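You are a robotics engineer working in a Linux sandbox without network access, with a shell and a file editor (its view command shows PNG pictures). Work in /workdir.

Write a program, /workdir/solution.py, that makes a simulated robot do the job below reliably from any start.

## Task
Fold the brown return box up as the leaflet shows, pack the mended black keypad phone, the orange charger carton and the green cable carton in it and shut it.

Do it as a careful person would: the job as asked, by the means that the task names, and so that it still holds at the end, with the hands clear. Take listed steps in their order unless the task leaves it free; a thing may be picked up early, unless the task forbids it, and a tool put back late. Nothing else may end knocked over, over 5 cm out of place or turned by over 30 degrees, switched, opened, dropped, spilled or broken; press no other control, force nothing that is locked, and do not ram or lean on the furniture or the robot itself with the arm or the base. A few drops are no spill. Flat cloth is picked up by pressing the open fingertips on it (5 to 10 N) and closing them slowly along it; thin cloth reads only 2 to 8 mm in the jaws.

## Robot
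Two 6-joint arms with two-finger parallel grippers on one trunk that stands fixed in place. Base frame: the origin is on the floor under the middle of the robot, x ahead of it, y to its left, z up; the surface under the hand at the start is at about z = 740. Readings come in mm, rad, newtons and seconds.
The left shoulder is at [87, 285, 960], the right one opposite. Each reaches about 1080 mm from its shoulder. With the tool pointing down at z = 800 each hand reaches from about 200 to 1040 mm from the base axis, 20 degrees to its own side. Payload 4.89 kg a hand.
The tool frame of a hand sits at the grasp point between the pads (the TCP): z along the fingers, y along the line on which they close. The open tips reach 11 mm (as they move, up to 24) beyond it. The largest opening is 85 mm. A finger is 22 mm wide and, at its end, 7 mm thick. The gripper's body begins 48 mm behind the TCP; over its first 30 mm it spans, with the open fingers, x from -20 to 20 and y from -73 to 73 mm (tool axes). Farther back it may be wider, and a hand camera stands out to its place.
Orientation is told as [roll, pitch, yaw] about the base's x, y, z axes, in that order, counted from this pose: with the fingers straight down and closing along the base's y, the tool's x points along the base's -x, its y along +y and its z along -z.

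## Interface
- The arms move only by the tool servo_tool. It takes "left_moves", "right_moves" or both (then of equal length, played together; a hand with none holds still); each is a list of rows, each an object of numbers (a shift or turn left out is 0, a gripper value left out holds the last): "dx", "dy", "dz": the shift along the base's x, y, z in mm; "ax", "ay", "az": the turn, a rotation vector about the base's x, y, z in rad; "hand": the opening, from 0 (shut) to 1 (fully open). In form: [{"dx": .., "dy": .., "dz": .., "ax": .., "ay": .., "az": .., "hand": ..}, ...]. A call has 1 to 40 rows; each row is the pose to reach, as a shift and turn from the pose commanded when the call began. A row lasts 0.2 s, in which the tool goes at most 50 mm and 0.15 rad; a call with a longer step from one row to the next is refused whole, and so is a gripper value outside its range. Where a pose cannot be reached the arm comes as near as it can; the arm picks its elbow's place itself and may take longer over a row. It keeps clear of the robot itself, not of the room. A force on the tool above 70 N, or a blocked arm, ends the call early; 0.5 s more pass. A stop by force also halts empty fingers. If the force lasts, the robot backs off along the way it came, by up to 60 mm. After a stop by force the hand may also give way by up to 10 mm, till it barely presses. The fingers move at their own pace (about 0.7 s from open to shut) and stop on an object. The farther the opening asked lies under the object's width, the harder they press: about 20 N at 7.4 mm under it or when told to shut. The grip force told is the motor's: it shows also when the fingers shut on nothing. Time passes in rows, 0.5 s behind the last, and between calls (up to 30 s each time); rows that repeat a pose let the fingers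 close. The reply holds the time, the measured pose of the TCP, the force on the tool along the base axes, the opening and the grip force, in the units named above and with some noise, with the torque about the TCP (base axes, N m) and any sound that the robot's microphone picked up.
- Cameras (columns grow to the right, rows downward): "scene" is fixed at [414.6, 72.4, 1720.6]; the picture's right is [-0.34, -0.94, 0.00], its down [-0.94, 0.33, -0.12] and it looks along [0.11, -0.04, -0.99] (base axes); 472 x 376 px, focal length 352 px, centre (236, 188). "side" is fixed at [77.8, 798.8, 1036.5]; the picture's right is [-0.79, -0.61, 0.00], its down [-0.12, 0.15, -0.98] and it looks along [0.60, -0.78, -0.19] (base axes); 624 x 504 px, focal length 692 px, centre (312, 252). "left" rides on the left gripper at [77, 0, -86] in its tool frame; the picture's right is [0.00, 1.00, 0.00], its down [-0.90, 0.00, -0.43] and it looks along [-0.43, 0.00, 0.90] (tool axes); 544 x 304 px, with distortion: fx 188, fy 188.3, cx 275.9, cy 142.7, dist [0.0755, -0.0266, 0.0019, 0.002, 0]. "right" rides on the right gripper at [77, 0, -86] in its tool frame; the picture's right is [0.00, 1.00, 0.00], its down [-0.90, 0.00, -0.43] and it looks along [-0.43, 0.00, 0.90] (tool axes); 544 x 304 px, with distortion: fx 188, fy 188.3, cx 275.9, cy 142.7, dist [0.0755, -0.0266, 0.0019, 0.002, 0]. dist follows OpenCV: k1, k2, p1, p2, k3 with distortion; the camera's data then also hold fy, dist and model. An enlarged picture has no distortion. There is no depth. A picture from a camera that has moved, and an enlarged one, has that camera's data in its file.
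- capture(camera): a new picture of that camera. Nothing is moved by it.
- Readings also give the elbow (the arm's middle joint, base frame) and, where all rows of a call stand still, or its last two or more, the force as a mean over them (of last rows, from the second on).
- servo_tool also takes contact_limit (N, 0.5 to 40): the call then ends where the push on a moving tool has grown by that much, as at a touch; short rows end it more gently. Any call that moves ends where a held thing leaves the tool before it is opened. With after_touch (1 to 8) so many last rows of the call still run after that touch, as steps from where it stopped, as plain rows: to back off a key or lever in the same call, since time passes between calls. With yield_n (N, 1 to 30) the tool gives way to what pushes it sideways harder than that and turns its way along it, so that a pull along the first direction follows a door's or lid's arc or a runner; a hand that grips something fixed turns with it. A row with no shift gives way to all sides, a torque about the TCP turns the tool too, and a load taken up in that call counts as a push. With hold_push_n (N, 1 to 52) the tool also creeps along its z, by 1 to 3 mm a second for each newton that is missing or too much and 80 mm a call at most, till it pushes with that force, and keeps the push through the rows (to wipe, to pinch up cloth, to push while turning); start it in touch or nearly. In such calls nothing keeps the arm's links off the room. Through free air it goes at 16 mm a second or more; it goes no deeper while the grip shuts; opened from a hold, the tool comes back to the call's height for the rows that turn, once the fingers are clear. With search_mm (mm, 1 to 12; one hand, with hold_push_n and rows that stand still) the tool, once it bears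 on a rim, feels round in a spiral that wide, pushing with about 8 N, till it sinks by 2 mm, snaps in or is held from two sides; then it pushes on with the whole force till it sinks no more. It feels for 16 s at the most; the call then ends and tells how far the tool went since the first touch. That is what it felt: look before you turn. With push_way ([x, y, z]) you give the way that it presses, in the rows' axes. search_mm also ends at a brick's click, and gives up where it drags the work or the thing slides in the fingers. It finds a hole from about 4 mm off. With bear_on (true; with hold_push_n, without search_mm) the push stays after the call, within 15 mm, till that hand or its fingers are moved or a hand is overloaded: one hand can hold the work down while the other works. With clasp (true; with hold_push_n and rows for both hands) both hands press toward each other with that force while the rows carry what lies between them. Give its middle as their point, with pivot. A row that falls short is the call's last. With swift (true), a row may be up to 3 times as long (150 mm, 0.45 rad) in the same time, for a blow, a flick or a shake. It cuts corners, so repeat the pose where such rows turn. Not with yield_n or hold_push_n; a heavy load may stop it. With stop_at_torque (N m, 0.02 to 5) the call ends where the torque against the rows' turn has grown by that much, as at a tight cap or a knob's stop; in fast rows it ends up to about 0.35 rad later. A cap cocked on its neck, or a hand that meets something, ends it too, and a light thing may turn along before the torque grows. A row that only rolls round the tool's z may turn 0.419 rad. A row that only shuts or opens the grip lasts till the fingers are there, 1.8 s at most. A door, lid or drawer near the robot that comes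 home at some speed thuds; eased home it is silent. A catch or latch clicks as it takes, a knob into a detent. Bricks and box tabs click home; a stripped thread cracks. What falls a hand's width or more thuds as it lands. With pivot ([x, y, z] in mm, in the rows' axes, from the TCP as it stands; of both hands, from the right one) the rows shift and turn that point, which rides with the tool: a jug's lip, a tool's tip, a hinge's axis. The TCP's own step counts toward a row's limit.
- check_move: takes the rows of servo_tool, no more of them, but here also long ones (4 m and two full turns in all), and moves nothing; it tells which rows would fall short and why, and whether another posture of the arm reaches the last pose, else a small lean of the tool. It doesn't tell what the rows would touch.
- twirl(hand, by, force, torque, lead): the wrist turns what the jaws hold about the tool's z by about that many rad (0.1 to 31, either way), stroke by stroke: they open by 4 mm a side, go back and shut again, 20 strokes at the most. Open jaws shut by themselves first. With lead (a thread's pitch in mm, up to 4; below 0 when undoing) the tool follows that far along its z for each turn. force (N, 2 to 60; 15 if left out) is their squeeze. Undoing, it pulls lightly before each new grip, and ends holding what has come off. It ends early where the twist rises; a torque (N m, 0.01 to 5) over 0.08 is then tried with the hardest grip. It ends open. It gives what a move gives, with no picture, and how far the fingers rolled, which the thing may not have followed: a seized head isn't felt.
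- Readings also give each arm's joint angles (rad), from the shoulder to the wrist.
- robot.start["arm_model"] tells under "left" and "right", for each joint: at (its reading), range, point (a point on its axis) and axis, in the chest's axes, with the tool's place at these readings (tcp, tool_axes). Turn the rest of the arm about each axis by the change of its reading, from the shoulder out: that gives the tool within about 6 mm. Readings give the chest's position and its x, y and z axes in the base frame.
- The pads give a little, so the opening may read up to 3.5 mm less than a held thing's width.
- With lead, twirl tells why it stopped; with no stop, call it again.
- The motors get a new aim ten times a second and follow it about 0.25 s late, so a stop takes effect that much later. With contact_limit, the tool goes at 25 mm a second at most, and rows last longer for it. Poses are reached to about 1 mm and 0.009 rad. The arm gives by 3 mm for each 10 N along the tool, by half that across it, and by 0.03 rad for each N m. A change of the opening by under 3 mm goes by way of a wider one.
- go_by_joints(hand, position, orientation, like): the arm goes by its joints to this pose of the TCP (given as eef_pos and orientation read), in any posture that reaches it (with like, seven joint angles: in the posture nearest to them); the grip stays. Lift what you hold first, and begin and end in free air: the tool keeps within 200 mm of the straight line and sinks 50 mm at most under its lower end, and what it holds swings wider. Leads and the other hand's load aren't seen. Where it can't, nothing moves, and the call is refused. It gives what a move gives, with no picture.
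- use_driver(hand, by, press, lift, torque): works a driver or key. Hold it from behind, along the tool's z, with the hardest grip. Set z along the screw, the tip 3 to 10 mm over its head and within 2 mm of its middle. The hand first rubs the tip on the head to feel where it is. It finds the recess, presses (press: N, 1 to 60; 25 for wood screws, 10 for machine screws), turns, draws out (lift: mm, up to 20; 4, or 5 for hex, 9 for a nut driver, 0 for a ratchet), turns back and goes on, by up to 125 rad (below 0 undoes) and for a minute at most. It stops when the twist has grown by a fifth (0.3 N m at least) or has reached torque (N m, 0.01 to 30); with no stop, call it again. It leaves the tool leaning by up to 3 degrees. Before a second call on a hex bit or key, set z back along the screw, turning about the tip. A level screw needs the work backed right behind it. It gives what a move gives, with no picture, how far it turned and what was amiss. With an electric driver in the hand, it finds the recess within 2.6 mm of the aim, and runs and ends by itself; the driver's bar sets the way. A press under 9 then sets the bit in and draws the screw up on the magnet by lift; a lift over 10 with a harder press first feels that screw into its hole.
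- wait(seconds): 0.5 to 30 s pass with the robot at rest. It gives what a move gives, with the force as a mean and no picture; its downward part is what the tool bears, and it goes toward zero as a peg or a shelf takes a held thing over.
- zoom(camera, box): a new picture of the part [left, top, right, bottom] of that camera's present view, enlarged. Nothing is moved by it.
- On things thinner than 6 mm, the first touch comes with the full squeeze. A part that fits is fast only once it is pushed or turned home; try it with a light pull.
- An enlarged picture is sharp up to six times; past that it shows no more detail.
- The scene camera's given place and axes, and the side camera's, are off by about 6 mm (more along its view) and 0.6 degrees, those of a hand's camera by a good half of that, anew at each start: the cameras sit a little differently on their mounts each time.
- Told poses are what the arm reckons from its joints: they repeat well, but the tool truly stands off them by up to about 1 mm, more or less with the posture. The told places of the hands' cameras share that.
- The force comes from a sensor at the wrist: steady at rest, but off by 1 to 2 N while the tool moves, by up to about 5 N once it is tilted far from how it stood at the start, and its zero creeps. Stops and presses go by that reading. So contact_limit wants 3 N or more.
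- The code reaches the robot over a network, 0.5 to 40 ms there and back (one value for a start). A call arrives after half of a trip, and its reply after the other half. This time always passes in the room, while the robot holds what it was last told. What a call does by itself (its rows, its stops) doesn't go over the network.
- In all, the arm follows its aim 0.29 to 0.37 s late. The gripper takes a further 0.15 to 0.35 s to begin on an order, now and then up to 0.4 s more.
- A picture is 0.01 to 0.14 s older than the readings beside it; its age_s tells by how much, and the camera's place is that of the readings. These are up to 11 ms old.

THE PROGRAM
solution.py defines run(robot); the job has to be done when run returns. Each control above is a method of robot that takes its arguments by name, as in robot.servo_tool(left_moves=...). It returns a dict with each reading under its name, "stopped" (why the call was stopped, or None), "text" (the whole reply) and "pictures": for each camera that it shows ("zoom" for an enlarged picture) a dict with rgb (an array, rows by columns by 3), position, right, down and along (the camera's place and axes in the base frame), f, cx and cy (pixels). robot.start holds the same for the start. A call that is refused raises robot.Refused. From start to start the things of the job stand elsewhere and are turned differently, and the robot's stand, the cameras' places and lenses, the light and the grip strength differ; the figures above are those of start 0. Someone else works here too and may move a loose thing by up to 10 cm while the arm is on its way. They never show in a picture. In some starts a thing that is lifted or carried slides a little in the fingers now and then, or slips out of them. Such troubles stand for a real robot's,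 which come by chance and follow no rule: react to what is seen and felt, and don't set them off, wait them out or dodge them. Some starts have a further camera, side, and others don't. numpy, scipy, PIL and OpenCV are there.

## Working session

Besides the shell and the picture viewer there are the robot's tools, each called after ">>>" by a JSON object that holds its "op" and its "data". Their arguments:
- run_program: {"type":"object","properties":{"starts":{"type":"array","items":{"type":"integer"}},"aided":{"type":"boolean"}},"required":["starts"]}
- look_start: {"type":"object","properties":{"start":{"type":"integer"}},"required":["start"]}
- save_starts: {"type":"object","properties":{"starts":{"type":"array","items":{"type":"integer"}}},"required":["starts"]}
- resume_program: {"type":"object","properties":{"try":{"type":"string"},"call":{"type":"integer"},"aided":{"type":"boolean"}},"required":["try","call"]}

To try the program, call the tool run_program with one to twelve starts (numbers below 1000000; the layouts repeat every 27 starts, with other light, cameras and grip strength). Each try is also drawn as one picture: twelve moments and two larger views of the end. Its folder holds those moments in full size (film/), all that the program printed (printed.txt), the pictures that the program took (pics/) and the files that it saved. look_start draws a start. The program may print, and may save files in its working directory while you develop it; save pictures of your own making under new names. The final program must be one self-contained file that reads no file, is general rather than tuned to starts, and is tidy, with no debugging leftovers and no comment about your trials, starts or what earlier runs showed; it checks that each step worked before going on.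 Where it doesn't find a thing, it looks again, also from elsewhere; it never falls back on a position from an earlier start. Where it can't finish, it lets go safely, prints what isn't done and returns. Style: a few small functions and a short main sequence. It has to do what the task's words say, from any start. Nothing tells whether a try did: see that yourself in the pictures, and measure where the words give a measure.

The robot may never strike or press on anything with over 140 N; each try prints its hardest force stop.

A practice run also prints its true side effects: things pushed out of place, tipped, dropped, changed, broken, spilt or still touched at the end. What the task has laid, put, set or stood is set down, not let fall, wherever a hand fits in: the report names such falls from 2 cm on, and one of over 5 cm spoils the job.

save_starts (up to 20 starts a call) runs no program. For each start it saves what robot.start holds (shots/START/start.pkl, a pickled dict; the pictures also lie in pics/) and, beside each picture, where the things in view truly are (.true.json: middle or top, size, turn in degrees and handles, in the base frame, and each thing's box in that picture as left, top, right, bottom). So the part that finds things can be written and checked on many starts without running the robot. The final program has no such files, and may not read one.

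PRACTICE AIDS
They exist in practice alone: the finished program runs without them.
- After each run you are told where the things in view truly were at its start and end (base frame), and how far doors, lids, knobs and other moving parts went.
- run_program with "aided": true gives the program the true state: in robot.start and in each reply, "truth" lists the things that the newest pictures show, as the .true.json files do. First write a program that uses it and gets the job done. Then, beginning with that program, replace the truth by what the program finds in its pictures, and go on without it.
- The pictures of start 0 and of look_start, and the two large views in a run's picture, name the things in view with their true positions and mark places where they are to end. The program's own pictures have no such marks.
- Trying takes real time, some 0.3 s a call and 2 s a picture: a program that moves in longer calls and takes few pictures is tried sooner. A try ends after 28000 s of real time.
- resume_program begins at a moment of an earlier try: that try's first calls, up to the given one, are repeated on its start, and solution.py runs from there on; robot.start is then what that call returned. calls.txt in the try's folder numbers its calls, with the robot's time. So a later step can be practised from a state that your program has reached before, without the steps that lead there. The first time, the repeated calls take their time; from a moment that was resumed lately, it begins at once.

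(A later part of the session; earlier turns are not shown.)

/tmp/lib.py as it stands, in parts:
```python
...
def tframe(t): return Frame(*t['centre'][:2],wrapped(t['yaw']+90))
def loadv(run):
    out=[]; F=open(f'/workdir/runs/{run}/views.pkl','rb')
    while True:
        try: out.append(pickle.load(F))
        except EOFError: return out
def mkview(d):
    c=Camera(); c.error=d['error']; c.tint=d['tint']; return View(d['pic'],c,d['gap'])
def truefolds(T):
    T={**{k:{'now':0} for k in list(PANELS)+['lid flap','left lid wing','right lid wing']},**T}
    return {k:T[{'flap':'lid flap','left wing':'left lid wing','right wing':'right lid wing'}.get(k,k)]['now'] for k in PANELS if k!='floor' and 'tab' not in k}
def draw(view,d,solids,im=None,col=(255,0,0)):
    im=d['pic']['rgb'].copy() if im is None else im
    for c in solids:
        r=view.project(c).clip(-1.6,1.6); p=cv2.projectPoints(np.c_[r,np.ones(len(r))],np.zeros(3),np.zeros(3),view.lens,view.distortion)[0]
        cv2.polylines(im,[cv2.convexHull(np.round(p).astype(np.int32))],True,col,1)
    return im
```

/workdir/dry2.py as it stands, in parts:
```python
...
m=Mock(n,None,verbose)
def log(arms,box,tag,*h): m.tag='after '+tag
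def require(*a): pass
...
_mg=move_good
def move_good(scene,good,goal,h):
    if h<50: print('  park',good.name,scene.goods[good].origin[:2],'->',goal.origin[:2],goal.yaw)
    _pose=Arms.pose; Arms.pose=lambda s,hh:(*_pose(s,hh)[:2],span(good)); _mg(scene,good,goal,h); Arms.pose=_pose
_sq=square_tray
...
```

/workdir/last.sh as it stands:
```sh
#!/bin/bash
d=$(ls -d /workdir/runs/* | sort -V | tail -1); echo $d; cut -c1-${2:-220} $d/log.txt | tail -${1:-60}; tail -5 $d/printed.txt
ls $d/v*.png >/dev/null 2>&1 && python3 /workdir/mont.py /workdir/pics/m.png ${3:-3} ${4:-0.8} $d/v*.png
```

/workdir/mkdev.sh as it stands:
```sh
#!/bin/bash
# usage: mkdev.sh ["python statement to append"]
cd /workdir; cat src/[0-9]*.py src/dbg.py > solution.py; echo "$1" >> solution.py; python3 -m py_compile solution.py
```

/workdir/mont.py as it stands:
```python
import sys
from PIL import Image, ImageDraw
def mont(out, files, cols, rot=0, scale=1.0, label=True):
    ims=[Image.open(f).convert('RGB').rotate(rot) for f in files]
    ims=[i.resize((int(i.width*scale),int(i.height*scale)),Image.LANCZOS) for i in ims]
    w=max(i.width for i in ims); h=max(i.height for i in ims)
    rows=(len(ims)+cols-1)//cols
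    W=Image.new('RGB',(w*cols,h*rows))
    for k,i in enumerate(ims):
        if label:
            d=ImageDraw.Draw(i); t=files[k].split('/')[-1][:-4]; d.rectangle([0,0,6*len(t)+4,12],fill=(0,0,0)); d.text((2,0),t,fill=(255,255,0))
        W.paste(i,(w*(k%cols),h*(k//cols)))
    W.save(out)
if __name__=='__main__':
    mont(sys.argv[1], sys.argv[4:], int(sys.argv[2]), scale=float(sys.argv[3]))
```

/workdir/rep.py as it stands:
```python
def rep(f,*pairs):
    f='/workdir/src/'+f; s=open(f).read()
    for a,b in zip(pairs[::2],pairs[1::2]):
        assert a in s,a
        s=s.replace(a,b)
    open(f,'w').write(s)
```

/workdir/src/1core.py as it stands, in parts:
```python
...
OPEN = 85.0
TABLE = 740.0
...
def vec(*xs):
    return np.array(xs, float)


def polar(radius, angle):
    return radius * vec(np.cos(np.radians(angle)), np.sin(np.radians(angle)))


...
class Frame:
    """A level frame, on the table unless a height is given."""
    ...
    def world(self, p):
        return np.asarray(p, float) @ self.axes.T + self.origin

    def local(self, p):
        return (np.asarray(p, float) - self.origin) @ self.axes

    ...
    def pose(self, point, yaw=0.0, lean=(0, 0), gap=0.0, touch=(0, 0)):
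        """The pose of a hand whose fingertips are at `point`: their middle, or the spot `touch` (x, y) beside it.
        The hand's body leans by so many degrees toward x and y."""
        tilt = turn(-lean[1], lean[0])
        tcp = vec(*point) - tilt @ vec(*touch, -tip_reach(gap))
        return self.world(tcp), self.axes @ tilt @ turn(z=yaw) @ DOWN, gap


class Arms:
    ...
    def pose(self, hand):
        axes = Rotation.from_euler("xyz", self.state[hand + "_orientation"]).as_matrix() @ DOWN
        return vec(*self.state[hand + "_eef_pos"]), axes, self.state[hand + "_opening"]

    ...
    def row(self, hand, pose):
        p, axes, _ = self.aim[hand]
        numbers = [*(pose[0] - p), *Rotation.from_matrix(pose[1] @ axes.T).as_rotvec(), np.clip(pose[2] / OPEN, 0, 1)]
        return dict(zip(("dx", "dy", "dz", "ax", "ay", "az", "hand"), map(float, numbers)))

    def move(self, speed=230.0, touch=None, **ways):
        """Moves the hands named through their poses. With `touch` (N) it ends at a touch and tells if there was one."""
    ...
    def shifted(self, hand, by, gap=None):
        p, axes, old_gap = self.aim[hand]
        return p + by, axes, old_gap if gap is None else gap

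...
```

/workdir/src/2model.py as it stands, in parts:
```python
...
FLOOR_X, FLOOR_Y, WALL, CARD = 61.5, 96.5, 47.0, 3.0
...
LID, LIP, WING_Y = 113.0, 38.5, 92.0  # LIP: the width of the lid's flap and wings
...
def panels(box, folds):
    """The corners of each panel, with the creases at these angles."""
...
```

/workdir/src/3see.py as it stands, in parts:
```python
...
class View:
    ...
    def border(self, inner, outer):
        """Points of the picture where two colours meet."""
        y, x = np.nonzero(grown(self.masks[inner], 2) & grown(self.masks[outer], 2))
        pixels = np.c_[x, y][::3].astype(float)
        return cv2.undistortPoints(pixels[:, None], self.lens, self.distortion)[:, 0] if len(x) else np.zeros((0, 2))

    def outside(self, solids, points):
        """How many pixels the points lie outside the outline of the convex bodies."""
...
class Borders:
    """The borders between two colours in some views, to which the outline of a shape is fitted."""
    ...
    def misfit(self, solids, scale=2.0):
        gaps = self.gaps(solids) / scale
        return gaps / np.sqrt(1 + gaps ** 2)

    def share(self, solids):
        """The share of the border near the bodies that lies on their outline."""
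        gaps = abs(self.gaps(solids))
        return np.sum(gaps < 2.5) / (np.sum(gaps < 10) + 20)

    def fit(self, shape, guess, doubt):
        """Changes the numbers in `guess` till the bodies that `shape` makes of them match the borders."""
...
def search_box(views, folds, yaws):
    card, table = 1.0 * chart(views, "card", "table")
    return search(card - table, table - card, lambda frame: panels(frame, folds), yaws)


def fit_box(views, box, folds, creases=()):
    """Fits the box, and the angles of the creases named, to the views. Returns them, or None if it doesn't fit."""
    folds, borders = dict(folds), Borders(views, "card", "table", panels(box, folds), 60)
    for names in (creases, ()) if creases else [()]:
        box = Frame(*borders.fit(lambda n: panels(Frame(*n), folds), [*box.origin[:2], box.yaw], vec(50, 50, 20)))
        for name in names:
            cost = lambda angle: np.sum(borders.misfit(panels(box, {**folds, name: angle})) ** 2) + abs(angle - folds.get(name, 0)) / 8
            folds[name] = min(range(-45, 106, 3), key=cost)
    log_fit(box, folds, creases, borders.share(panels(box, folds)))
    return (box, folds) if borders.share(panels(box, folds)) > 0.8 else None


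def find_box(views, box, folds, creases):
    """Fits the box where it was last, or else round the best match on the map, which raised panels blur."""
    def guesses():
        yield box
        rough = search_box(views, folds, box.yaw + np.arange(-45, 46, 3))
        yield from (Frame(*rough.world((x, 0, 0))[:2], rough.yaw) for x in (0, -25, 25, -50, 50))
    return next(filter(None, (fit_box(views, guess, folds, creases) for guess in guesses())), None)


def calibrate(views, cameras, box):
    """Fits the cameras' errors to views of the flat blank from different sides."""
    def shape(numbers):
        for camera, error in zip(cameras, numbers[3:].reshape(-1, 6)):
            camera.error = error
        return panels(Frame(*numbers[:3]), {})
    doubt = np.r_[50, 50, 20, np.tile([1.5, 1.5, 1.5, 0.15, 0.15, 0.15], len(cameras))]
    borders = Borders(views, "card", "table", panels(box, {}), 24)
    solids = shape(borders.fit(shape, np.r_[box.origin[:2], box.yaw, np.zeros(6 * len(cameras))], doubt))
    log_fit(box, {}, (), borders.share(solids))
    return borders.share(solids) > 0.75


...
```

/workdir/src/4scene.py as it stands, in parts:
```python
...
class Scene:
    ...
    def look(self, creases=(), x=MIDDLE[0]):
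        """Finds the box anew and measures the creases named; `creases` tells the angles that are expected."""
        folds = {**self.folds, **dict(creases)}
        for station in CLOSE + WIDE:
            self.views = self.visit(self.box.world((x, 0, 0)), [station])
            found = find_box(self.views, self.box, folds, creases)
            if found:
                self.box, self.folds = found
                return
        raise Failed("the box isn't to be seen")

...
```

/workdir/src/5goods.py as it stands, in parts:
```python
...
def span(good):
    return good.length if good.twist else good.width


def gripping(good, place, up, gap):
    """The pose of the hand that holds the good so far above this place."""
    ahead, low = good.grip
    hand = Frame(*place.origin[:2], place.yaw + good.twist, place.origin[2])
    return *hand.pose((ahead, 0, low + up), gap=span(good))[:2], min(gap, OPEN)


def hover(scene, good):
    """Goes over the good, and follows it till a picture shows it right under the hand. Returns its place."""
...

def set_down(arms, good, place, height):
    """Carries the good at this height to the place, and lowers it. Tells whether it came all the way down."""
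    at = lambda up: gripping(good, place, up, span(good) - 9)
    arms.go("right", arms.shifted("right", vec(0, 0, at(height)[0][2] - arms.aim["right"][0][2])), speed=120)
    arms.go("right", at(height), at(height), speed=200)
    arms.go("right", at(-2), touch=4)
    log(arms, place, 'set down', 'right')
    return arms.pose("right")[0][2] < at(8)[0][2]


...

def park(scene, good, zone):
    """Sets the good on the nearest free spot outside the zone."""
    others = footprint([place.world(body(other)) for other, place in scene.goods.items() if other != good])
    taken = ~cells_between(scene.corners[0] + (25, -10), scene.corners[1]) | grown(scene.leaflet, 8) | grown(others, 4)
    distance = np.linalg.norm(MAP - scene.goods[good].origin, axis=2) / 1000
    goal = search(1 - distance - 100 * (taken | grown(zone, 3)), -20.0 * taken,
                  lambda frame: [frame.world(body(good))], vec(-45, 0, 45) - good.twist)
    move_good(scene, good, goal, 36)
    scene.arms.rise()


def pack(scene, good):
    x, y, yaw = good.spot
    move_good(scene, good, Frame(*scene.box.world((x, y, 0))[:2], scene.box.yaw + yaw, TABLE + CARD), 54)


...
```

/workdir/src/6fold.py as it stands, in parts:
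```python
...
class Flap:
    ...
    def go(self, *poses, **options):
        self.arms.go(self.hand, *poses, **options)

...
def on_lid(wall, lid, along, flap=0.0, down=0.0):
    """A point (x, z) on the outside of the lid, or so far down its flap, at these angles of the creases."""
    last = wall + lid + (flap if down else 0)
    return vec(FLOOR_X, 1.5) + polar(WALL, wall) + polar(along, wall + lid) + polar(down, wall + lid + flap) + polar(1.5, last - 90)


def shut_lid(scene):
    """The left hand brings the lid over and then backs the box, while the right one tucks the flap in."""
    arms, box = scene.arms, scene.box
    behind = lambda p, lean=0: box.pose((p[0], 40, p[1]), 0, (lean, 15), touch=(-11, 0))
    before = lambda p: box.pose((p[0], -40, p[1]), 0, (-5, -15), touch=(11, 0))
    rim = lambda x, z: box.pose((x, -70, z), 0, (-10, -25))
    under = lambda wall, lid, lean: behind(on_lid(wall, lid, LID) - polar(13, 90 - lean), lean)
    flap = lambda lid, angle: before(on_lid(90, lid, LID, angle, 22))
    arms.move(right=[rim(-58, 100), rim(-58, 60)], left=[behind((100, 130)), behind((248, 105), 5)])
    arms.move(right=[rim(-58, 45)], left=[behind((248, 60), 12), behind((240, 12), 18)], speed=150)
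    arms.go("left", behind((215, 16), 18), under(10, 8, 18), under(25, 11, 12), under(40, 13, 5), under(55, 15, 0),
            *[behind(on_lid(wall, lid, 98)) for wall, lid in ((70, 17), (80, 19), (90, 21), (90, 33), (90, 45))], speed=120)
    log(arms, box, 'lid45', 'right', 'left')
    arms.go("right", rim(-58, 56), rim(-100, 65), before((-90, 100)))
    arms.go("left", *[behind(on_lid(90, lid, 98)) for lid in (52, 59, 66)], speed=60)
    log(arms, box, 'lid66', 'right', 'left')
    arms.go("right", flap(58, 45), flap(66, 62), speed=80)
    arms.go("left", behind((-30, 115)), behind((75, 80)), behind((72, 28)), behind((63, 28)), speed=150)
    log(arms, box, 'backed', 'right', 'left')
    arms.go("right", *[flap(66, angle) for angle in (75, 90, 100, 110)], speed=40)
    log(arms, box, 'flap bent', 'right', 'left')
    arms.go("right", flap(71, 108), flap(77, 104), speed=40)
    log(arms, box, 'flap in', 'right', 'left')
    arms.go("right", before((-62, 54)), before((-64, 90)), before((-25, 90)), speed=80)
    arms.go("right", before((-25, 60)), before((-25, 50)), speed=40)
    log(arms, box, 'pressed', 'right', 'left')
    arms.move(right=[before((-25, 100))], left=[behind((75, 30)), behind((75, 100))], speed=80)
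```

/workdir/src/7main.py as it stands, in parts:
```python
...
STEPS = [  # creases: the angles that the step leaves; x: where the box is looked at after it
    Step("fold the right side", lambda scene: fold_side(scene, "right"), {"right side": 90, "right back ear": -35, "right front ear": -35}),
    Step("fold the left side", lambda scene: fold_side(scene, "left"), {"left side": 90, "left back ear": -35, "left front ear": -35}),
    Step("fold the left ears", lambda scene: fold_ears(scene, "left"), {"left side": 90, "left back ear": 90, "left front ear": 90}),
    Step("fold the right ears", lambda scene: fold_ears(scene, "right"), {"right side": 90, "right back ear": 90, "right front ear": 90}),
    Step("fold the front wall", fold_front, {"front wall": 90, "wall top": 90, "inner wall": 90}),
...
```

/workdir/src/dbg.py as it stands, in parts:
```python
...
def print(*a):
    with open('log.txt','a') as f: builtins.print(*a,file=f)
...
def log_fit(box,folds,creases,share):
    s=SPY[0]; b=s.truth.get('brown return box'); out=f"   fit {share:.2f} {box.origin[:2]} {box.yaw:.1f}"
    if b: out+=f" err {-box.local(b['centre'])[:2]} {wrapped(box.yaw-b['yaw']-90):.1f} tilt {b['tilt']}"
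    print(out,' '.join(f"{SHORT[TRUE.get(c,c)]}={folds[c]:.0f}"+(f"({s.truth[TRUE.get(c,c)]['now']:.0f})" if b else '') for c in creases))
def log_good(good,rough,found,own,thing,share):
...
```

```bash
cd /workdir && ./last.sh 90 230 | sed 's/LS=[89]. //; s/RS=[89]. //; s/[LR][FB]E=[0-9]* //g; s/g=0.0[0-9./]*N//g; s/WT=8. //; s/IW=9. //; s/FW=[89]. //'
```

```text
/workdir/runs/047_start3
#15 t328 hold: r e=[ 0.9  0.2 11.1] F=[-4.7 -4.1 25.4]  | [0.7 0.2] -0 0 FL=22
#17 t334 back up: r e=[ 1.1  0.3 11.1] F=[-3.4 -3.3 24.7]  l e=[-0.   0.4  1.2] F=[ 1.6  0.2 -0.2]  | [0.7 0.2] 1 0 BW=86 LID=14 FL=28
#18 t336 back released: r e=[ 1.2  0.4 11.1] F=[-3.4 -2.8 24.2]  l e=[-0.3 -0.1  0.6] F=[ 0.6 -0.  -1.1]  | [0.7 0.2] 1 0 BW=35 LID=4 FL=23
#20 t343 laid back: r e=[ 1.3  0.5 11.1] F=[-2.6 -2.3 24. ]  l e=[ 0.1 -0.2  6.3] F=[-3.6 -0.4 14.6]  | [0.7 1.2] 1 0 FL=23
   fit 0.97 [457.4 137.9] 0.6 err [-0.6 -0.1] -0.4 tilt 0 BW=9(10) FL=24(23)
== 8 fold the left wing  call 25 t 348 real 89
#27 t353 hold: r e=[ 0.7  0.  13.1] F=[-6.5 -3.6 26.1]  | [1.6 0.1] 0 11 BW=10 FL=23
#31 t357 edge low=-0.2 reach=-4.0 push=11.3: l e=[-0.1  4.4  1.5] F=[ 0.6 11.4 -1.1]  | [1.6 0.1] 0 11 BW=10 FL=23
#32 t360 lifted: l e=[0.  3.2 3.9] F=[-1.2  8.5  5.6]  | [1.6 0.1] 0 11 BW=10 FL=23 LW=54
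#35 t366 over 153: l e=[-0.1  0.2  2.3] F=[2.  0.7 2.3]  | [1.6 0.1] 0 11 BW=10 FL=23 LW=150
#36 t367 over 163: l e=[-0.6 -0.1  2.4] F=[1.7 0.3 2.4]  | [1.6 0.1] 0 11 BW=10 FL=23 LW=160
   fit 0.90 [457.2 138. ] 0.4 err [-0.8 -0. ] -0.6 tilt 0 LW=81(92)
== 9 fold the right wing  call 43 t 378 real 143
#45 t383 hold: l e=[ 0.1 -0.2 13.1] F=[-8.1 -0.2 30.1]  | [1.8 0. ] 1 12 BW=11 FL=23 LW=92
#49 t388 edge low=-0.2 reach=-4.0 push=8.9: r e=[ 0.1 -3.1  0.7] F=[ 0.9 -9.4  0.4]  | [ 2.8 -0. ] 1 12 BW=11 FL=23 LW=92
#50 t390 lifted: r e=[ 0.4 -2.8  3.9] F=[-3.2 -9.9  6.6]  | [ 2.8 -0. ] 1 12 BW=11 FL=23 LW=92 RW=53
#53 t396 over 153: r e=[0.  0.1 2. ] F=[-0.3 -1.2  3.3]  | [ 2.8 -0. ] 1 12 BW=11 FL=23 LW=92 RW=149
#54 t397 over 163: r e=[-0.5  0.   2.2] F=[ 0.1 -0.3  3.6]  | [ 2.8 -0. ] 1 12 BW=11 FL=23 LW=92 RW=159
   fit 0.90 [457.9 138.1] 0.3 err [-0.1  0.1] -0.7 tilt 0 RW=84(92)
== 10 fold the lid's flap  call 61 t 408 real 199
#63 t414 hold: r e=[ 0.4  0.4 13.1] F=[-7.  -4.4 26.4]  | [ 2.1 -0.1] 1 12 BW=12 FL=23 LW=92 RW=92
#66 t418 over 110: l e=[1.1 0.  1.5] F=[ 4.4  0.4 -1. ]  | [ 2.1 -0.1] 1 12 BW=12 FL=110 LW=92 RW=92
#67 t419 over 120: l e=[0.6 0.1 1.6] F=[4.7 0.5 0. ]  | [ 2.1 -0.1] 1 12 BW=12 FL=120 LW=92 RW=92
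   fit 0.88 [457.9 137.9] 0.3 err [-0.1 -0.1] -0.7 tilt 0 FL=57(60)
== 11 pack the phone  call 73 t 427 real 237
   phone [ 510.8 -149.8] 0 own 0.46 thing 0.84 share 0.79 err [-0.2  0.2] 0
#79 t438 gripped: r e=[ 0.2 -0.  -0.2] F=[-0.3  0.2  0.9] g=44.8/36N | [-52.4 287.8] 1 0 BW=12 LW=92 RW=92
#82 t445 set down: r e=[0. 0. 0.] F=[-0.3  0.1 -0.4] g=44.8/36N | [-29.9  24.9] -89 0 BW=12 LID=1 LW=92
   fit 0.73 [458. 138.] 0.6 err [0. 0.] -0.4 tilt 0 
   fit 0.73 [458. 138.] 0.6 err [0. 0.] -0.4 tilt 0 
   fit 0.55 [440.9 137.8] 0.7 err [-17.1   0.1] -0.3 tilt 0 
   fit 0.73 [458. 138.] 0.6 err [0. 0.] -0.4 tilt 0 
   fit 0.73 [458. 138.] 0.6 err [0. 0.] -0.4 tilt 0 
   fit 0.73 [458. 138.] 0.6 err [0. 0.] -0.4 tilt 0 
   fit 0.87 [458.7 138.1] 0.6 err [0.7 0.1] -0.4 tilt 0 
   in box phone 0.71
== 12 pack the charger carton  call 92 t 456 real 284
   charger carton [ 638.9 -161.2] 37 own 0.22 thing 0.88 share 0.67 err [-2.1 -1.2] -1
#98 t467 gripped: r e=[-0.2 -0.2  0.4] F=[-0.2 -0.6  0.1] g=44.0/44N | [ 36.5 347.7] -36 0 LID=1 FL=60 LW=92 RW=92
#101 t473 set down: r e=[0. 0. 0.] F=[-0.2 -0.5  1. ] g=44.0/44N | [-0.7 49.9] 0 0 BW=12 LID=1 FL=60 LW=92 RW=92
   fit 0.73 [458.1 137.6] 0.7 err [-0.9 -0.4] -0.3 tilt 0 
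   fit 0.73 [458.1 137.6] 0.7 err [-0.9 -0.4] -0.3 tilt 0 
   fit 0.73 [458.1 137.6] 0.7 err [-0.9 -0.4] -0.3 tilt 0 
   fit 0.73 [458.1 137.6] 0.7 err [-0.9 -0.4] -0.3 tilt 0 
   fit 0.73 [458.1 137.6] 0.7 err [-0.9 -0.4] -0.3 tilt 0 
   fit 0.73 [458.1 137.6] 0.7 err [-0.9 -0.4] -0.3 tilt 0 
   fit 0.87 [458.8 137.9] 0.6 err [-0.2 -0.1] -0.4 tilt 0 
   in box charger carton 0.51
== 13 pack the cable carton  call 111 t 486 real 329
   cable carton [ 778.4 -156.7] -94 own 0.28 thing 0.91 share 0.92 err [-0.6 -0.7] -0
#117 t495 gripped: r e=[0.1 0.6 0.4] F=[0.8 0.2 0.9] g=68.9/34N | [268.9 341.4] -85 0 BW=12 FL=60 LW=92 RW=92
#120 t503 set down: r e=[0. 0. 0.] F=[-0.1 -0.4  1.8] g=68.9/34N | [-19.8 -22.3] -87 0 BW=12 LID=2 FL=60 LW=92 RW=92
   fit 0.72 [457.8 142.9] 3.5 err [-0.2 -0.1] -0.5 tilt 0 
   fit 0.53 [525.8 145.6] 1.6 err [67.8  0.7] -2.4 tilt 0 
   fit 0.53 [525.8 145.6] 1.6 err [67.8  0.7] -2.4 tilt 0 
   fit 0.53 [525.7 145.6] 1.6 err [67.8  0.7] -2.4 tilt 0 
   fit 0.72 [457.8 142.9] 3.5 err [-0.2 -0.1] -0.5 tilt 0 
   fit 0.47 [582.8 143.6] 0.1 err [124.8   0.3] -3.9 tilt 0 
   fit 0.87 [458.2 143.1] 3.5 err [0.3 0.1] -0.5 tilt 0 
   in box cable carton 0.40
== 14 shut the lid  call 130 t 515 real 377
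#133 t524 lid45: r e=[-0.2 -0.3  5.6] F=[-2.2 -2.7 15.1]  l e=[0.3 0.1 0.5] F=[2.  0.3 0.4]  | [-0.3 -0.1] 0 0 BW=90 LID=44 FL=60 LW=92 RW=92
#135 t526 lid66: r e=[-0.3  0.2 -0. ] F=[-0.8 -0.5  0.5]  l e=[-0.3  0.2  0.7] F=[-0.  -0.2  1.1]  | [-4.2  1.1] 2 0 BW=90 LID=64 FL=60 LW=92 RW=92
#137 t530 backed: r e=[-0.2 -0.5  0.3] F=[-0.5 -0.2  1.3]  l e=[ 0.5 -0.   0.4] F=[ 0.3 -0.  -0.7]  | [-3.2  1.1] 2 0 BW=90 LID=66 FL=67 LW=92 RW=92
#138 t531 flap bent: r e=[-1.  -0.5  0.5] F=[-3.2 -0.6  2.1]  l e=[0.8 0.3 0.4] F=[ 1.6  0.5 -0.2]  | [0.9 1.8] 4 0 BW=86 LID=70 FL=90 LW=92 RW=92
#139 t533 flap in: r e=[-0.1 -0.1  0.4] F=[-1.8 -1.5  1.3]  l e=[0.5 0.1 0.3] F=[ 0.8  0.5 -0.3]  | [0.9 1.8] 4 0 BW=87 LID=74 FL=93 LW=92 RW=92
#141 t537 pressed: r e=[-0.3 -0.4  0.9] F=[-1.2 -0.8  1.9]  l e=[ 0.4  0.3 -0.1] F=[ 0.7  0.7 -0.2]  | [-4.2  0.1] 12 0 BW=75 LID=58 FL=98 LW=91 RW=91
   fit 0.77 [453.3 143.7] 15.9 err [-0.8 -0.1] -0.1 tilt 0 BW=0(50) LID=90(39) FL=90(60)
   fit 0.30 [571.1 373.7] -12.9 err [ 63. 250.] -28.9 tilt 0 BW=90(50) LID=90(39) FL=90(60)
   fit 0.36 [531.3 398. ] 15.1 err [140.7 225.1] -0.9 tilt 0 BW=90(50) LID=90(39) FL=90(60)
   fit 0.35 [585.9 343.5] -14.4 err [ 78.2 226. ] -30.4 tilt 0 BW=90(50) LID=90(39) FL=90(60)
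   fit 0.36 [457.1 392.5] 0.8 err [  6.5 248.5] -15.2 tilt 0 BW=90(50) LID=90(39) FL=90(60)
   fit 0.48 [580.8 251.6] 22.0 err [157.8  52.4] 6.0 tilt 0 BW=90(50) LID=90(39) FL=90(60)
   fit 0.86 [453.5 143.6] 15.7 err [-0.5 -0.2] -0.3 tilt 0 BW=9(50) LID=90(39) FL=78(60)
#153 t559 lid45: r e=[0.3 0.1 4.4] F=[-3.1 -1.3 11.7]  l e=[-1.1 -0.2  1.2] F=[-0.6  0.1  1.8]  | [18.6 -5.9] -9 0 LID=59 FL=92 LW=91 RW=91
#155 t562 lid66: r e=[-0.7  0.2 -0.4] F=[-0.4 -0.4  0. ]  l e=[0.1 0.5 0.3] F=[ 0.5  0.4 -0.2]  | [19.5 -6.2] -9 0 BW=38 LID=37 FL=60 LW=91
#157 t566 backed: r e=[-0.7 -0.4  0.2] F=[-0.5  0.4  0.4]  l e=[ 4.1 -1.9 14. ] F=[ 1.6 -3.7 32.7]  | [17.6 -5.6] -9 0 BW=28 LID=35 FL=60 LW=91
#158 t567 flap bent: r e=[-0.6 -0.1  0. ] F=[-0.5  0.1  0.6]  l e=[ 3.9 -1.6 14. ] F=[ 0.9 -2.6 33.5]  | [17.6 -5.6] -9 0 BW=28 LID=35 FL=60 LW=91
#159 t569 flap in: r e=[-0.1 -0.1  0.4] F=[-0.7 -0.   0.8]  l e=[ 3.8 -1.5 14. ] F=[ 0.9 -2.4 32.5]  | [17.9 -4.7] -9 0 BW=28 LID=35 FL=60 LW=91
#161 t572 pressed: r e=[-0.4 -0.2  2.6] F=[-0.8 -0.3  5.8]  l e=[ 3.7 -1.5 14.1] F=[ 0.9 -0.8 34. ]  | [17.9 -4.7] -9 0 BW=28 LID=35 FL=60 LW=91
   fit 0.92 [474.8 146.9] 7.5 err [-0.2 -0.1] 0.5 tilt 0 BW=12(30) LID=87(35) FL=90(60)
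#169 t591 lid45: r e=[-0.7  0.  -0.2] F=[-1.  -0.8  0.5]  l e=[ 0.6 -0.5  0.4] F=[-0.4  0.5 -0.3]  | [49.9  9.7] -4 0 BW=9 LID=12 LW=91 RW=91
#171 t594 lid66: r e=[-0.2 -0.  -0.2] F=[-1.  -0.3  0.4]  l e=[ 0.2 -0.2  0.2] F=[-0.2  0.3 -0.5]  | [49.9  9.7] -4 0 BW=9 LID=12 LW=91 RW=91
#173 t597 backed: r e=[-0.3 -0.5 -0.1] F=[-0.8 -0.4  0.6]  l e=[ 0.2 -0.5 -0.4] F=[-0.1  0.1  0. ]  | [49.9  9.7] -4 0 BW=9 LID=12 LW=91 RW=91
#174 t599 flap bent: r e=[-0.1 -0.3 -0.4] F=[-0.9 -0.4  0.9]  l e=[ 0.3 -0.4 -0.2] F=[ 0.3  0.3 -0.2]  | [49.9  9.7] -4 0 BW=9 LID=12 LW=91 RW=91
#175 t600 flap in: r e=[-0.1  0.4 -0.2] F=[-0.3 -0.2  1.5]  l e=[ 0.3 -0.5 -0.2] F=[0.5 0.  0.2]  | [49.9  9.7] -4 0 BW=9 LID=12 LW=91 RW=91
#177 t604 pressed: r e=[0.  0.  0.1] F=[-0.6 -0.6  0.8]  l e=[ 0.3 -0.4 -0.2] F=[-0.  -0.1 -0.5]  | [49.9  9.7] -4 0 BW=9 LID=12 LW=91 RW=91
   fit 0.94 [522.5 162.3] 3.2 err [-0.5 -0.7] 0.2 tilt 0 BW=9(9) LID=90(12) FL=90(53)
not done: I couldn't shut the lid
end: calls 182 t 610.1 real 552
```

```bash
cd /workdir && sed -i "s#f=glob.glob(f'/workdir/runs/\*_start{n}/views.pkl')#f=[x for x in glob.glob(f'/workdir/runs/*_start{n}/views.pkl') if '/03' in x and '/038' not in x or os.path.exists(x[:-9]+'state0.pkl')]#" dry2.py && cat > /tmp/f4.py <<'E'
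exec(open('/tmp/lib.py').read())
run=sys.argv[1]; V=loadv(run); ims=[]
print([d['call'] for d in V if d['hand']=='left'])
for i,d in enumerate(V[:-1]):
    if d['hand']=='left' and d['call'] in map(int,sys.argv[2:]):
        ds=V[i:i+2]; views=[mkview(x) for x in ds]; box=tframe(d['truth']['brown return box']); folds=truefolds(d['truth']); row=[]
        for v,x in zip(views,ds):
            im=draw(v,x,panels(box,folds),col=(255,255,0)); P=v.border('card','table'); g=v.outside(panels(box,folds),P)
            px=cv2.projectPoints(np.c_[P,np.ones(len(P))],np.zeros(3),np.zeros(3),v.lens,v.distortion)[0][:,0]
            for p,e in zip(px,g):
                if abs(e)<10: im[int(round(p[1])),int(round(p[0]))]=(0,255,0) if abs(e)<2.5 else (255,0,255)
            row.append(im)
        print(d['call'],Borders(views,'card','table',panels(box,folds),60).share(panels(box,folds)),{k:round(a) for k,a in folds.items() if k in('back wall','lid','flap')},{k:round(a) for k,a in d['folds'].items() if k in('back wall','lid','flap','left wing','right wing')})
        ims.append(np.hstack(row))
cv2.imwrite('/workdir/pics/m.png',cv2.resize(np.vstack(ims)[...,::-1],None,fx=1.3,fy=1.3))
E
python3 /tmp/f4.py 047_start3 88 147
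```

```text
[13, 25, 43, 61, 73, 88, 92, 107, 111, 126, 130, 146, 150, 166, 182]
88 0.9507620164126612 {'back wall': 12, 'lid': 1, 'flap': 60} {'flap': 57, 'back wall': 9, 'left wing': 81, 'right wing': 84}
```

View /workdir/pics/m.png

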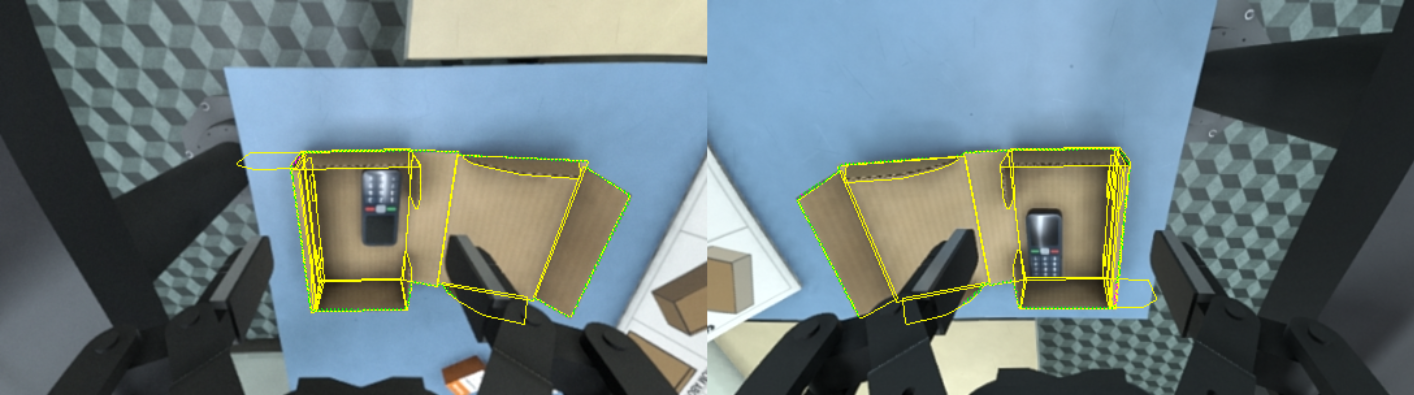

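```bash
cd /workdir && python3 - <<'E'
from rep import rep
s=open('src/3see.py').read()
a=s.index('def fit_box'); b=s.index('def calibrate')
s=s[:a]+'''def fit_box(views, box, folds, creases=()):
    """Fits the box, and the angles of the creases named, to the views. Returns them, or None if it doesn't fit."""
    folds, borders = dict(folds), Borders(views, "card", "table", panels(box, folds), 60)
    box = Frame(*borders.fit(lambda n: panels(Frame(*n), folds), [*box.origin[:2], box.yaw], vec(50, 50, 20)))
    for name in creases:
        cost = lambda angle: np.sum(borders.misfit(panels(box, {**folds, name: angle})) ** 2) + abs(angle - folds[name]) / 8
        folds[name] = min(range(-45, 106, 3), key=cost)
    loose = [name for name in ("back wall", "lid", "flap", "left wing", "right wing") if name in folds]
    state = lambda n: (Frame(*n[:3]), {**folds, **dict(zip(loose, n[3:]))})
    found = state(borders.fit(lambda n: panels(*state(n)), [*box.origin[:2], box.yaw, *map(folds.get, loose)],
                              vec(50, 50, 20, *[5] * len(loose))))
    log_fit(*found, {*creases, *loose}, borders.share(panels(*found)))
    return found if borders.share(panels(*found)) > 0.8 else None


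def find_box(views, box, folds, creases):
    """Fits the box where it was last, with the creases at the angles expected or half of them; or else round the best
    match on the map, which raised panels blur."""
    def guesses():
        yield box, {**folds, **creases}
        yield box, {**folds, **{name: angle / 2 for name, angle in creases.items()}}
        rough = search_box(views, {**folds, **creases}, box.yaw + np.arange(-45, 46, 3))
        for x in (0, -25, 25, -50, 50):
            yield Frame(*rough.world((x, 0, 0))[:2], rough.yaw), {**folds, **creases}
    return next(filter(None, (fit_box(views, *guess, creases) for guess in guesses())), None)


'''+s[b:]
open('src/3see.py','w').write(s)
rep('4scene.py','''        folds = {**self.folds, **dict(creases)}
''','','find_box(self.views, self.box, folds, creases)','find_box(self.views, self.box, self.folds, dict(creases))')
rep('dbg.py',"for c in creases))","for c in sorted(creases)))")
E
cat > /tmp/f5.py <<'E'
exec(open('/tmp/lib.py').read())
def log_fit(box,folds,creases,share): L.append(round(float(share),2))
def test(run,cases):
  global L
  V=loadv(run); P={d['call']:V[i:i+2] for i,d in enumerate(V[:-1]) if d['hand']=='left' and V[i+1]['hand']=='right'}
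  for i,call in cases:
    ds=P[call]; d=ds[0]; views=[mkview(x) for x in ds]; box=tframe(d['truth']['brown return box']); folds=truefolds(d['truth']); L=[]; t=time.time()
    st=STEPS[i]; f=find_box(views,Frame(*d['box']),d['folds'],st.creases)
    print(call,st.name,L,f and (f[0].origin-box.origin)[:2],f and {k:(round(a),round(folds[k])) for k,a in f[1].items() if k in st.creases or k in ('back wall','lid','flap','left wing','right wing')},round(time.time()-t,1))
test('047_start3',[(6,13),(7,13),(7,25),(8,43),(9,61),(10,73),(11,88),(12,107),(13,126),(14,146),(14,150),(14,166),(14,182)])
test('038_start24',[(7,163),(7,175),(8,193),(9,211),(10,227),(11,249)])
E
python3 /tmp/f5.py
```

```text
13 lift the lid's flap [0.97] [ 0.3 -0.2] {'flap': (21, 22)} 0.3
13 fold the back wall [0.97] [ 0.1 -0.2] {'back wall': (1, 0), 'flap': (18, 22)} 0.6
25 fold the back wall [0.97] [-0.7 -0.2] {'flap': (20, 23), 'back wall': (10, 10)} 0.7
43 fold the left wing [0.97] [-0.6 -0.1] {'flap': (21, 23), 'back wall': (11, 11), 'left wing': (92, 92)} 0.4
61 fold the right wing [0.97] [0.1 0.3] {'flap': (22, 23), 'back wall': (12, 11), 'left wing': (91, 92), 'right wing': (92, 92)} 0.4
73 fold the lid's flap [0.97] [-0.   0.2] {'flap': (59, 60), 'back wall': (12, 12), 'left wing': (90, 92), 'right wing': (92, 92)} 0.6
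88 pack the phone [0.97] [0.1 0.1] {'flap': (57, 60), 'back wall': (13, 12), 'left wing': (86, 92), 'right wing': (86, 92)} 0.4
107 pack the charger carton [0.98] [-0.7 -0.3] {'flap': (57, 60), 'back wall': (13, 12), 'left wing': (87, 92), 'right wing': (86, 92)} 0.4
126 pack the cable carton [0.98] [-0.2  0. ] {'flap': (56, 60), 'back wall': (13, 12), 'left wing': (90, 92), 'right wing': (84, 92)} 0.5
146 shut the lid [0.76, 0.97] [-0.7 -0.3] {'flap': (60, 60), 'back wall': (48, 50), 'left wing': (81, 91), 'right wing': (83, 91), 'lid': (40, 39)} 1.9
150 shut the lid [0.89] [-0.5 -0.4] {'flap': (90, 60), 'back wall': (15, 50), 'left wing': (83, 91), 'right wing': (78, 91), 'lid': (81, 39)} 1.1
166 shut the lid [0.92] [-0.3 -0.1] {'flap': (90, 60), 'back wall': (18, 30), 'left wing': (81, 91), 'right wing': (84, 91), 'lid': (82, 35)} 0.8
182 shut the lid [0.94] [-0.5 -0.7] {'flap': (90, 53), 'back wall': (9, 9), 'left wing': (81, 91), 'right wing': (84, 91), 'lid': (90, 12)} 0.8
163 fold the back wall [0.96] [-1.   0.2] {'flap': (21, 24), 'back wall': (0, 0)} 0.5
175 fold the back wall [0.96] [-1.5 -0. ] {'flap': (22, 25), 'back wall': (10, 10)} 0.6
193 fold the left wing [0.96] [-1.  -0.9] {'flap': (20, 25), 'back wall': (10, 11), 'lid': (3, 1), 'left wing': (94, 92)} 0.5
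211 fold the right wing [0.96] [-1.8 -0.3] {'flap': (19, 25), 'back wall': (11, 12), 'lid': (2, 1), 'left wing': (97, 92), 'right wing': (93, 91)} 0.5
227 fold the lid's flap [0.6, 0.61, 0.46, 0.46, 0.96] [-1.4  0.3] {'flap': (12, 17), 'back wall': (11, 12), 'lid': (3, 1), 'left wing': (96, 92), 'right wing': (90, 91)} 4.4
249 pack the phone [0.65, 0.65, 0.94] [-1.2 -0.1] {'flap': (42, 17), 'back wall': (11, 12), 'lid': (3, 1), 'left wing': (96, 92), 'right wing': (90, 91)} 2.8
```

```bash
cd /workdir && python3 - <<'E'
from rep import rep
s=open('src/6fold.py').read()
a=s.index('def shut_lid')
s=s[:a]+'''def shut_lid(scene):
    """The left hand brings the lid over and then backs the box, in line with the right one, which tucks the flap in."""
    arms, box = scene.arms, scene.box
    behind = lambda p, lean=0, y=10: box.pose((p[0], y, p[1]), 0, (lean, 15), touch=(-11, 0))
    before = lambda p, y=-55: box.pose((p[0], y, p[1]), 0, (-5, -15), touch=(11, 0))
    rim = lambda x, z: box.pose((x, -70, z), 0, (-10, -25))
    under = lambda wall, lid, lean: behind(on_lid(wall, lid, LID) - polar(13, 90 - lean), lean)
    flap = lambda lid, angle: before(on_lid(90, lid, LID, angle, 22))
    arms.move(right=[rim(-58, 100), rim(-58, 60)], left=[behind((100, 195)), behind((245, 195), 5)])
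    arms.move(right=[rim(-58, 45)], left=[behind((248, 60), 12), behind((240, 12), 18)], speed=150)
    arms.go("left", behind((215, 16), 18), under(10, 8, 18), under(25, 11, 12), under(40, 13, 5), under(55, 15, 0),
            *[behind(on_lid(wall, lid, 98)) for wall, lid in ((70, 17), (80, 19), (90, 21), (90, 33), (90, 45))], speed=120)
    log(arms, box, 'lid45', 'right', 'left')
    arms.go("right", rim(-58, 56), rim(-100, 65), before((-90, 100)))
    arms.go("left", *[behind(on_lid(90, lid, 98)) for lid in (52, 59, 66)], speed=60)
    log(arms, box, 'lid66', 'right', 'left')
    arms.go("right", flap(58, 45), flap(66, 62), speed=80)
    arms.go("left", behind((-30, 115)), behind((78, 80), 8), behind((75, 38), 8, -55), behind((62.5, 38), 8, -55), speed=150)
    log(arms, box, 'backed', 'right', 'left')
    arms.go("right", *[flap(66, angle) for angle in (75, 90, 100, 113)], speed=40)
    log(arms, box, 'flap bent', 'right', 'left')
    arms.go("right", flap(71, 111), flap(77, 106), speed=40)
    log(arms, box, 'flap in', 'right', 'left')
    arms.go("right", before((-62, 54)), before((-64, 90)), before((-25, 90), -40), speed=80)
    log(arms, box, 'let', 'right', 'left')
    arms.go("right", before((-25, 60), -40), before((-25, 50), -40), speed=40)
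    log(arms, box, 'pressed', 'right', 'left')
    arms.move(right=[before((-25, 100))], left=[behind((75, 40), 8, -55), behind((75, 100), 8)], speed=80)
'''
open('src/6fold.py','w').write(s)
s=open('src/5goods.py').read()
a=s.index('def set_down'); b=s.index('def park')
s=s[:a]+'''def set_down(arms, good, way):
    """Carries the good through the places, each at its height, and lowers it. Tells whether it came all the way down."""
    at = lambda place, up: gripping(good, place, up, span(good) - 9)
    arms.go("right", at(*way[0]), speed=120)
    arms.go("right", *[at(*point) for point in way[1:]], at(*way[-1]), speed=200)
    arms.go("right", at(way[-1][0], -2), touch=4)
    log(arms, way[-1][0], 'set down', 'right')
    return arms.pose("right")[0][2] < at(way[-1][0], 8)[0][2]


def move_good(scene, good, *way):
    """Picks the good up and sets it down at the end of the way, or puts it back if there is no room."""
    arms, place = scene.arms, hover(scene, good)
    wide = span(good) + 16
    arms.go("right", gripping(good, place, 32, wide))
    require(not arms.go("right", gripping(good, place, 0, wide), touch=6), f"the fingers have no room at the {good.name}")
    arms.go("right", gripping(good, place, 0, span(good) - 9))
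    log(arms, place, 'gripped', 'right')
    held = abs(arms.pose("right")[2] - span(good)) < 5
    way = [(place, 85 if scene.folds and scene.box.local(place.origin)[1] > -170 else 32), *way]  # over the lid, or beside it
    arrived = held and set_down(arms, good, way)
    if held and not arrived:
        set_down(arms, good, way[::-1])
    arms.go("right", arms.shifted("right", 0, span(good) + 6 if arrived else min(wide, OPEN)))
    require(arrived, f"the {good.name} found no room" if held else f"the {good.name} wasn't gripped")
    scene.goods[good] = way[-1][0]


'''+s[b:]
open('src/5goods.py','w').write(s)
rep('5goods.py','move_good(scene, good, goal, 36)','move_good(scene, good, (goal, 32))',
'''    move_good(scene, good, Frame(*scene.box.world((x, y, 0))[:2], scene.box.yaw + yaw, TABLE + CARD), 54)
''','''    at = lambda y: Frame(*scene.box.world((x, y, 0))[:2], scene.box.yaw + yaw, TABLE + CARD)
    move_good(scene, good, (at(-175), 56), (at(y), 56))
''')
s=open('dry2.py').read().replace("def move_good(scene,good,goal,h):\n    if h<50:","def move_good(scene,good,*way):\n    goal,h=way[-1]\n    if h<50:").replace("_mg(scene,good,goal,h)","_mg(scene,good,*way)")
open('dry2.py','w').write(s)
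E
python3 dry2.py 3 v | sed -n '/== shut/,$p' | cut -c1-150;  python3 dry2.py 19 | cut -c1-150; python3 dry2.py 8 | cut -c1-150; ./mkdev.sh "RESUME=('047_start3',13)"; grep "== 13" runs/047_start3/log.txt; tail -3 runs/047_start3/calls.txt | cut -c1-100; grep -n "486\.\|485\." runs/047_start3/calls.txt | cut -c1-100
```

```text
== shut the lid
193 t=368.6 shut the lid           lr n=16 gap=  61 low=  81 lim=0.65 j=[(2, 1.33), (2, 0.65)] err=0 ex=204 [717. 154. 936.]
194 t=370.5 shut the lid           lr n= 7 gap= 239 low=  31 lim=0.65 j=[(1, 1.1), (2, 0.65)] err=0 ex=98 [712. 153. 749.]
195 t=374.6 shut the lid           l  n=18 gap=  77 low=  33 lim=0.63 j=[(2, 0.63), (2, 0.65)] err=0 ex=109 [700. 153. 751.]
196 t=375.9 after lid45            r  n= 4 gap=  52 low=  77 lim=0.63 j=[(2, 0.63), (2, 0.78)] err=0 ex=383 [402.  63. 799.]
197 t=377.0 after lid45            l  n= 3 gap=  37 low= 116 lim=0.55 j=[(2, 0.55), (2, 0.78)] err=0 ex=363 [445. 154. 833.]
198 t=378.5 after lid66            r  n= 5 gap=  32 low= 106 lim=0.55 j=[(2, 0.55), (2, 0.81)] err=0 ex=407 [390.  79. 825.]
199 t=380.8 after lid66            l  n= 9 gap=  36 low=  61 lim=0.81 j=[(2, 0.92), (2, 0.81)] err=0 ex=252 [547.  89. 778.]
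200 t=382.1 after backed           r  n= 4 gap=  37 low=  97 lim=0.83 j=[(2, 0.92), (2, 0.83)] err=0 ex=388 [406.  79. 815.]
201 t=383.4 after flap bent        r  n= 4 gap=  38 low=  76 lim=0.81 j=[(2, 0.92), (2, 0.81)] err=0 ex=380 [401.  79. 794.]
202 t=385.3 after flap in          r  n= 7 gap=  16 low=  78 lim=0.91 j=[(2, 0.92), (2, 0.91)] err=0 ex=383 [425.  94. 832.]
203 t=387.0 after let              r  n= 6 gap=  15 low=  74 lim=0.89 j=[(2, 0.92), (2, 0.89)] err=0 ex=359 [425.  94. 792.]
204 t=388.9 after pressed          lr n= 7 gap=  29 low=  63 lim=0.88 j=[(2, 0.92), (2, 0.88)] err=0 ex=253 [547.  89. 780.]
205 t=391.8 after pressed          lr n=12 gap=  55 low= 130 lim=0.66 j=[(2, 0.66), (2, 1.13)] err=0 ex=287 [547. 204. 847.]
  time 64 392 calls 205 worst gap 14 after front down
19 table [ 183. -159.] [894. 414.] work [413. 220.] x-xf 230.0 tray 209.0 yaw 4
  carry 1 [334. 181.] 4.0 -> [413. 220.] 0.0
  time 27 353 calls 188 worst gap 14 after front down
8 table [ 375. -363.] [1017.  228.] work [522.  43.] x-xf 147.0 tray 109.0 yaw -66
  park phone [ 471. -195.] -> [ 471. -195.] 0.0
  carry 1 [612.  10.] -66.0 -> [522.  43.] -0.0
  time 46 376 calls 197 worst gap 14 after front down
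== 13 pack the cable carton  call 111 t 486 real 329
360 610.1 s wait
361 610.1 s capture
362 610.2 s capture
289:289 486.0 s wait
290:290 486.0 s capture
291:291 486.1 s capture
```

>>> {"op": "resume_program", "data": {"try": "047_start3", "call": 291, "aided": true}}

```text
start 3: the program ran to its end; ended at 605 s after 63 calls; force stops 0; side effects: none; picture: runs/048_start3/film.png
truly, at the start (base frame, mm): brown return box middle [645.0, 106.0, 741.0], turned 85.0 degrees; mended black keypad phone middle [521.0, -132.0, 748.0], turned 93.0 degrees; brown return box inside top [643.0, 106.0, 743.0], turned 85.0 degrees; orange charger carton middle [641.0, -160.0, 752.0], turned 128.0 degrees; green cable carton middle [779.0, -156.0, 749.0], turned -4.0 degrees; green bench cloth middle [674.0, -426.0, 765.0], its own corners [[594.0, -411.0, 755.0], [592.0, -486.0, 745.0], [638.0, -468.0, 767.0], [699.0, -316.0, 741.0]], 22% lying open; brown return box right back ear middle [570.0, 233.0, 741.0], turned to 0.0 degrees (shut 90.0, open 0.0); brown return box right side middle [655.0, 226.0, 741.0], turned to 0.0 degrees (shut 90.0, open 0.0); yellow polishing cloth middle [453.0, -422.0, 760.0], its own corners [[528.0, -371.0, 741.0], [510.0, -463.0, 743.0], [388.0, -497.0, 741.0], [475.0, -359.0, 750.0]], 24% lying open; brown return box right lid wing middle [487.0, 229.0, 741.0], turned to 0.0 degrees (shut 90.0, open 0.0); brown return box right front ear middle [742.0, 219.0, 741.0], turned to -0.0 degrees (shut 90.0, open 0.0); brown return box back wall middle [560.0, 113.0, 741.0], turned to -0.0 degrees (shut 90.0, open 0.0); small white spray middle [618.0, -605.0, 798.0], turned -90.0 degrees; brown return box lid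 middle [480.0, 120.0, 741.0], turned to -0.0 degrees (shut 90.0, open 0.0); brown return box front wall middle [730.0, 99.0, 741.0], turned to -0.0 degrees (shut 90.0, open 0.0); brown return box wall top middle [757.0, 97.0, 741.0], turned to -0.0 degrees (shut 90.0, open 0.0)
truly, at the end (base frame, mm): brown return box middle [414.0, 145.0, 741.0], turned -99.0 degrees; mended black keypad phone middle [445.0, 170.0, 751.0], turned 170.0 degrees; brown return box inside top [416.0, 145.0, 743.0], turned -99.0 degrees; orange charger carton middle [412.0, 94.0, 755.0], turned 82.0 degrees; green cable carton middle [397.0, 174.0, 752.0], turned -10.0 degrees; brown return box right lid wing middle [473.0, 42.0, 836.0], turned to 89.3 degrees (shut 90.0, open 0.0); brown return box left lid wing middle [501.0, 225.0, 836.0], turned to 89.3 degrees (shut 90.0, open 0.0); brown return box lid flap middle [487.0, 134.0, 899.0], turned to 60.1 degrees (shut 90.0, open 0.0); brown return box lid middle [504.0, 131.0, 834.0], turned to 41.7 degrees (shut 90.0, open 0.0); brown return box left side middle [429.0, 240.0, 765.0], turned to 90.0 degrees (shut 90.0, open 0.0); brown return box right side middle [399.0, 50.0, 765.0], turned to 89.9 degrees (shut 90.0, open 0.0); brown return box right back ear middle [462.0, 67.0, 765.0], turned to 87.5 degrees (shut 90.0, open 0.0); brown return box left back ear middle [484.0, 205.0, 765.0], turned to 86.9 degrees (shut 90.0, open 0.0); brown return box wall top middle [356.0, 154.0, 789.0], turned to 87.8 degrees (shut 90.0, open 0.0); brown return box inner wall middle [360.0, 153.0, 766.0], turned to 91.3 degrees (shut 90.0, open 0.0); brown return box front wall middle [353.0, 154.0, 765.0], turned to 89.4 degrees (shut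 90.0, open 0.0)
truly, parts that move: brown return box right back ear turns from 90 (shut) to 0 (open) degrees: 0 at the start, 0 to 90.1 on the way, 87.5 at the end; brown return box right side turns from 90 (shut) to 0 (open) degrees: 0 at the start, 0 to 90 on the way, 89.9 at the end; brown return box right lid wing turns from 90 (shut) to 0 (open) degrees: 0 at the start, 0 to 160.7 on the way, 89.3 at the end; brown return box right front ear turns from 90 (shut) to 0 (open) degrees: -0 at the start, -0 to -0 on the way, -0 at the end; brown return box back wall turns from 90 (shut) to 0 (open) degrees: -0 at the start, -0.1 to 90.5 on the way, 51.1 at the end; brown return box lid turns from 90 (shut) to 0 (open) degrees: -0 at the start, -0 to 80.8 on the way, 41.7 at the end; brown return box front wall turns from 90 (shut) to 0 (open) degrees: -0 at the start, -0 to 90 on the way, 89.4 at the end; brown return box wall top turns from 90 (shut) to 0 (open) degrees: -0 at the start, -0 to 87.8 on the way, 87.8 at the end
```

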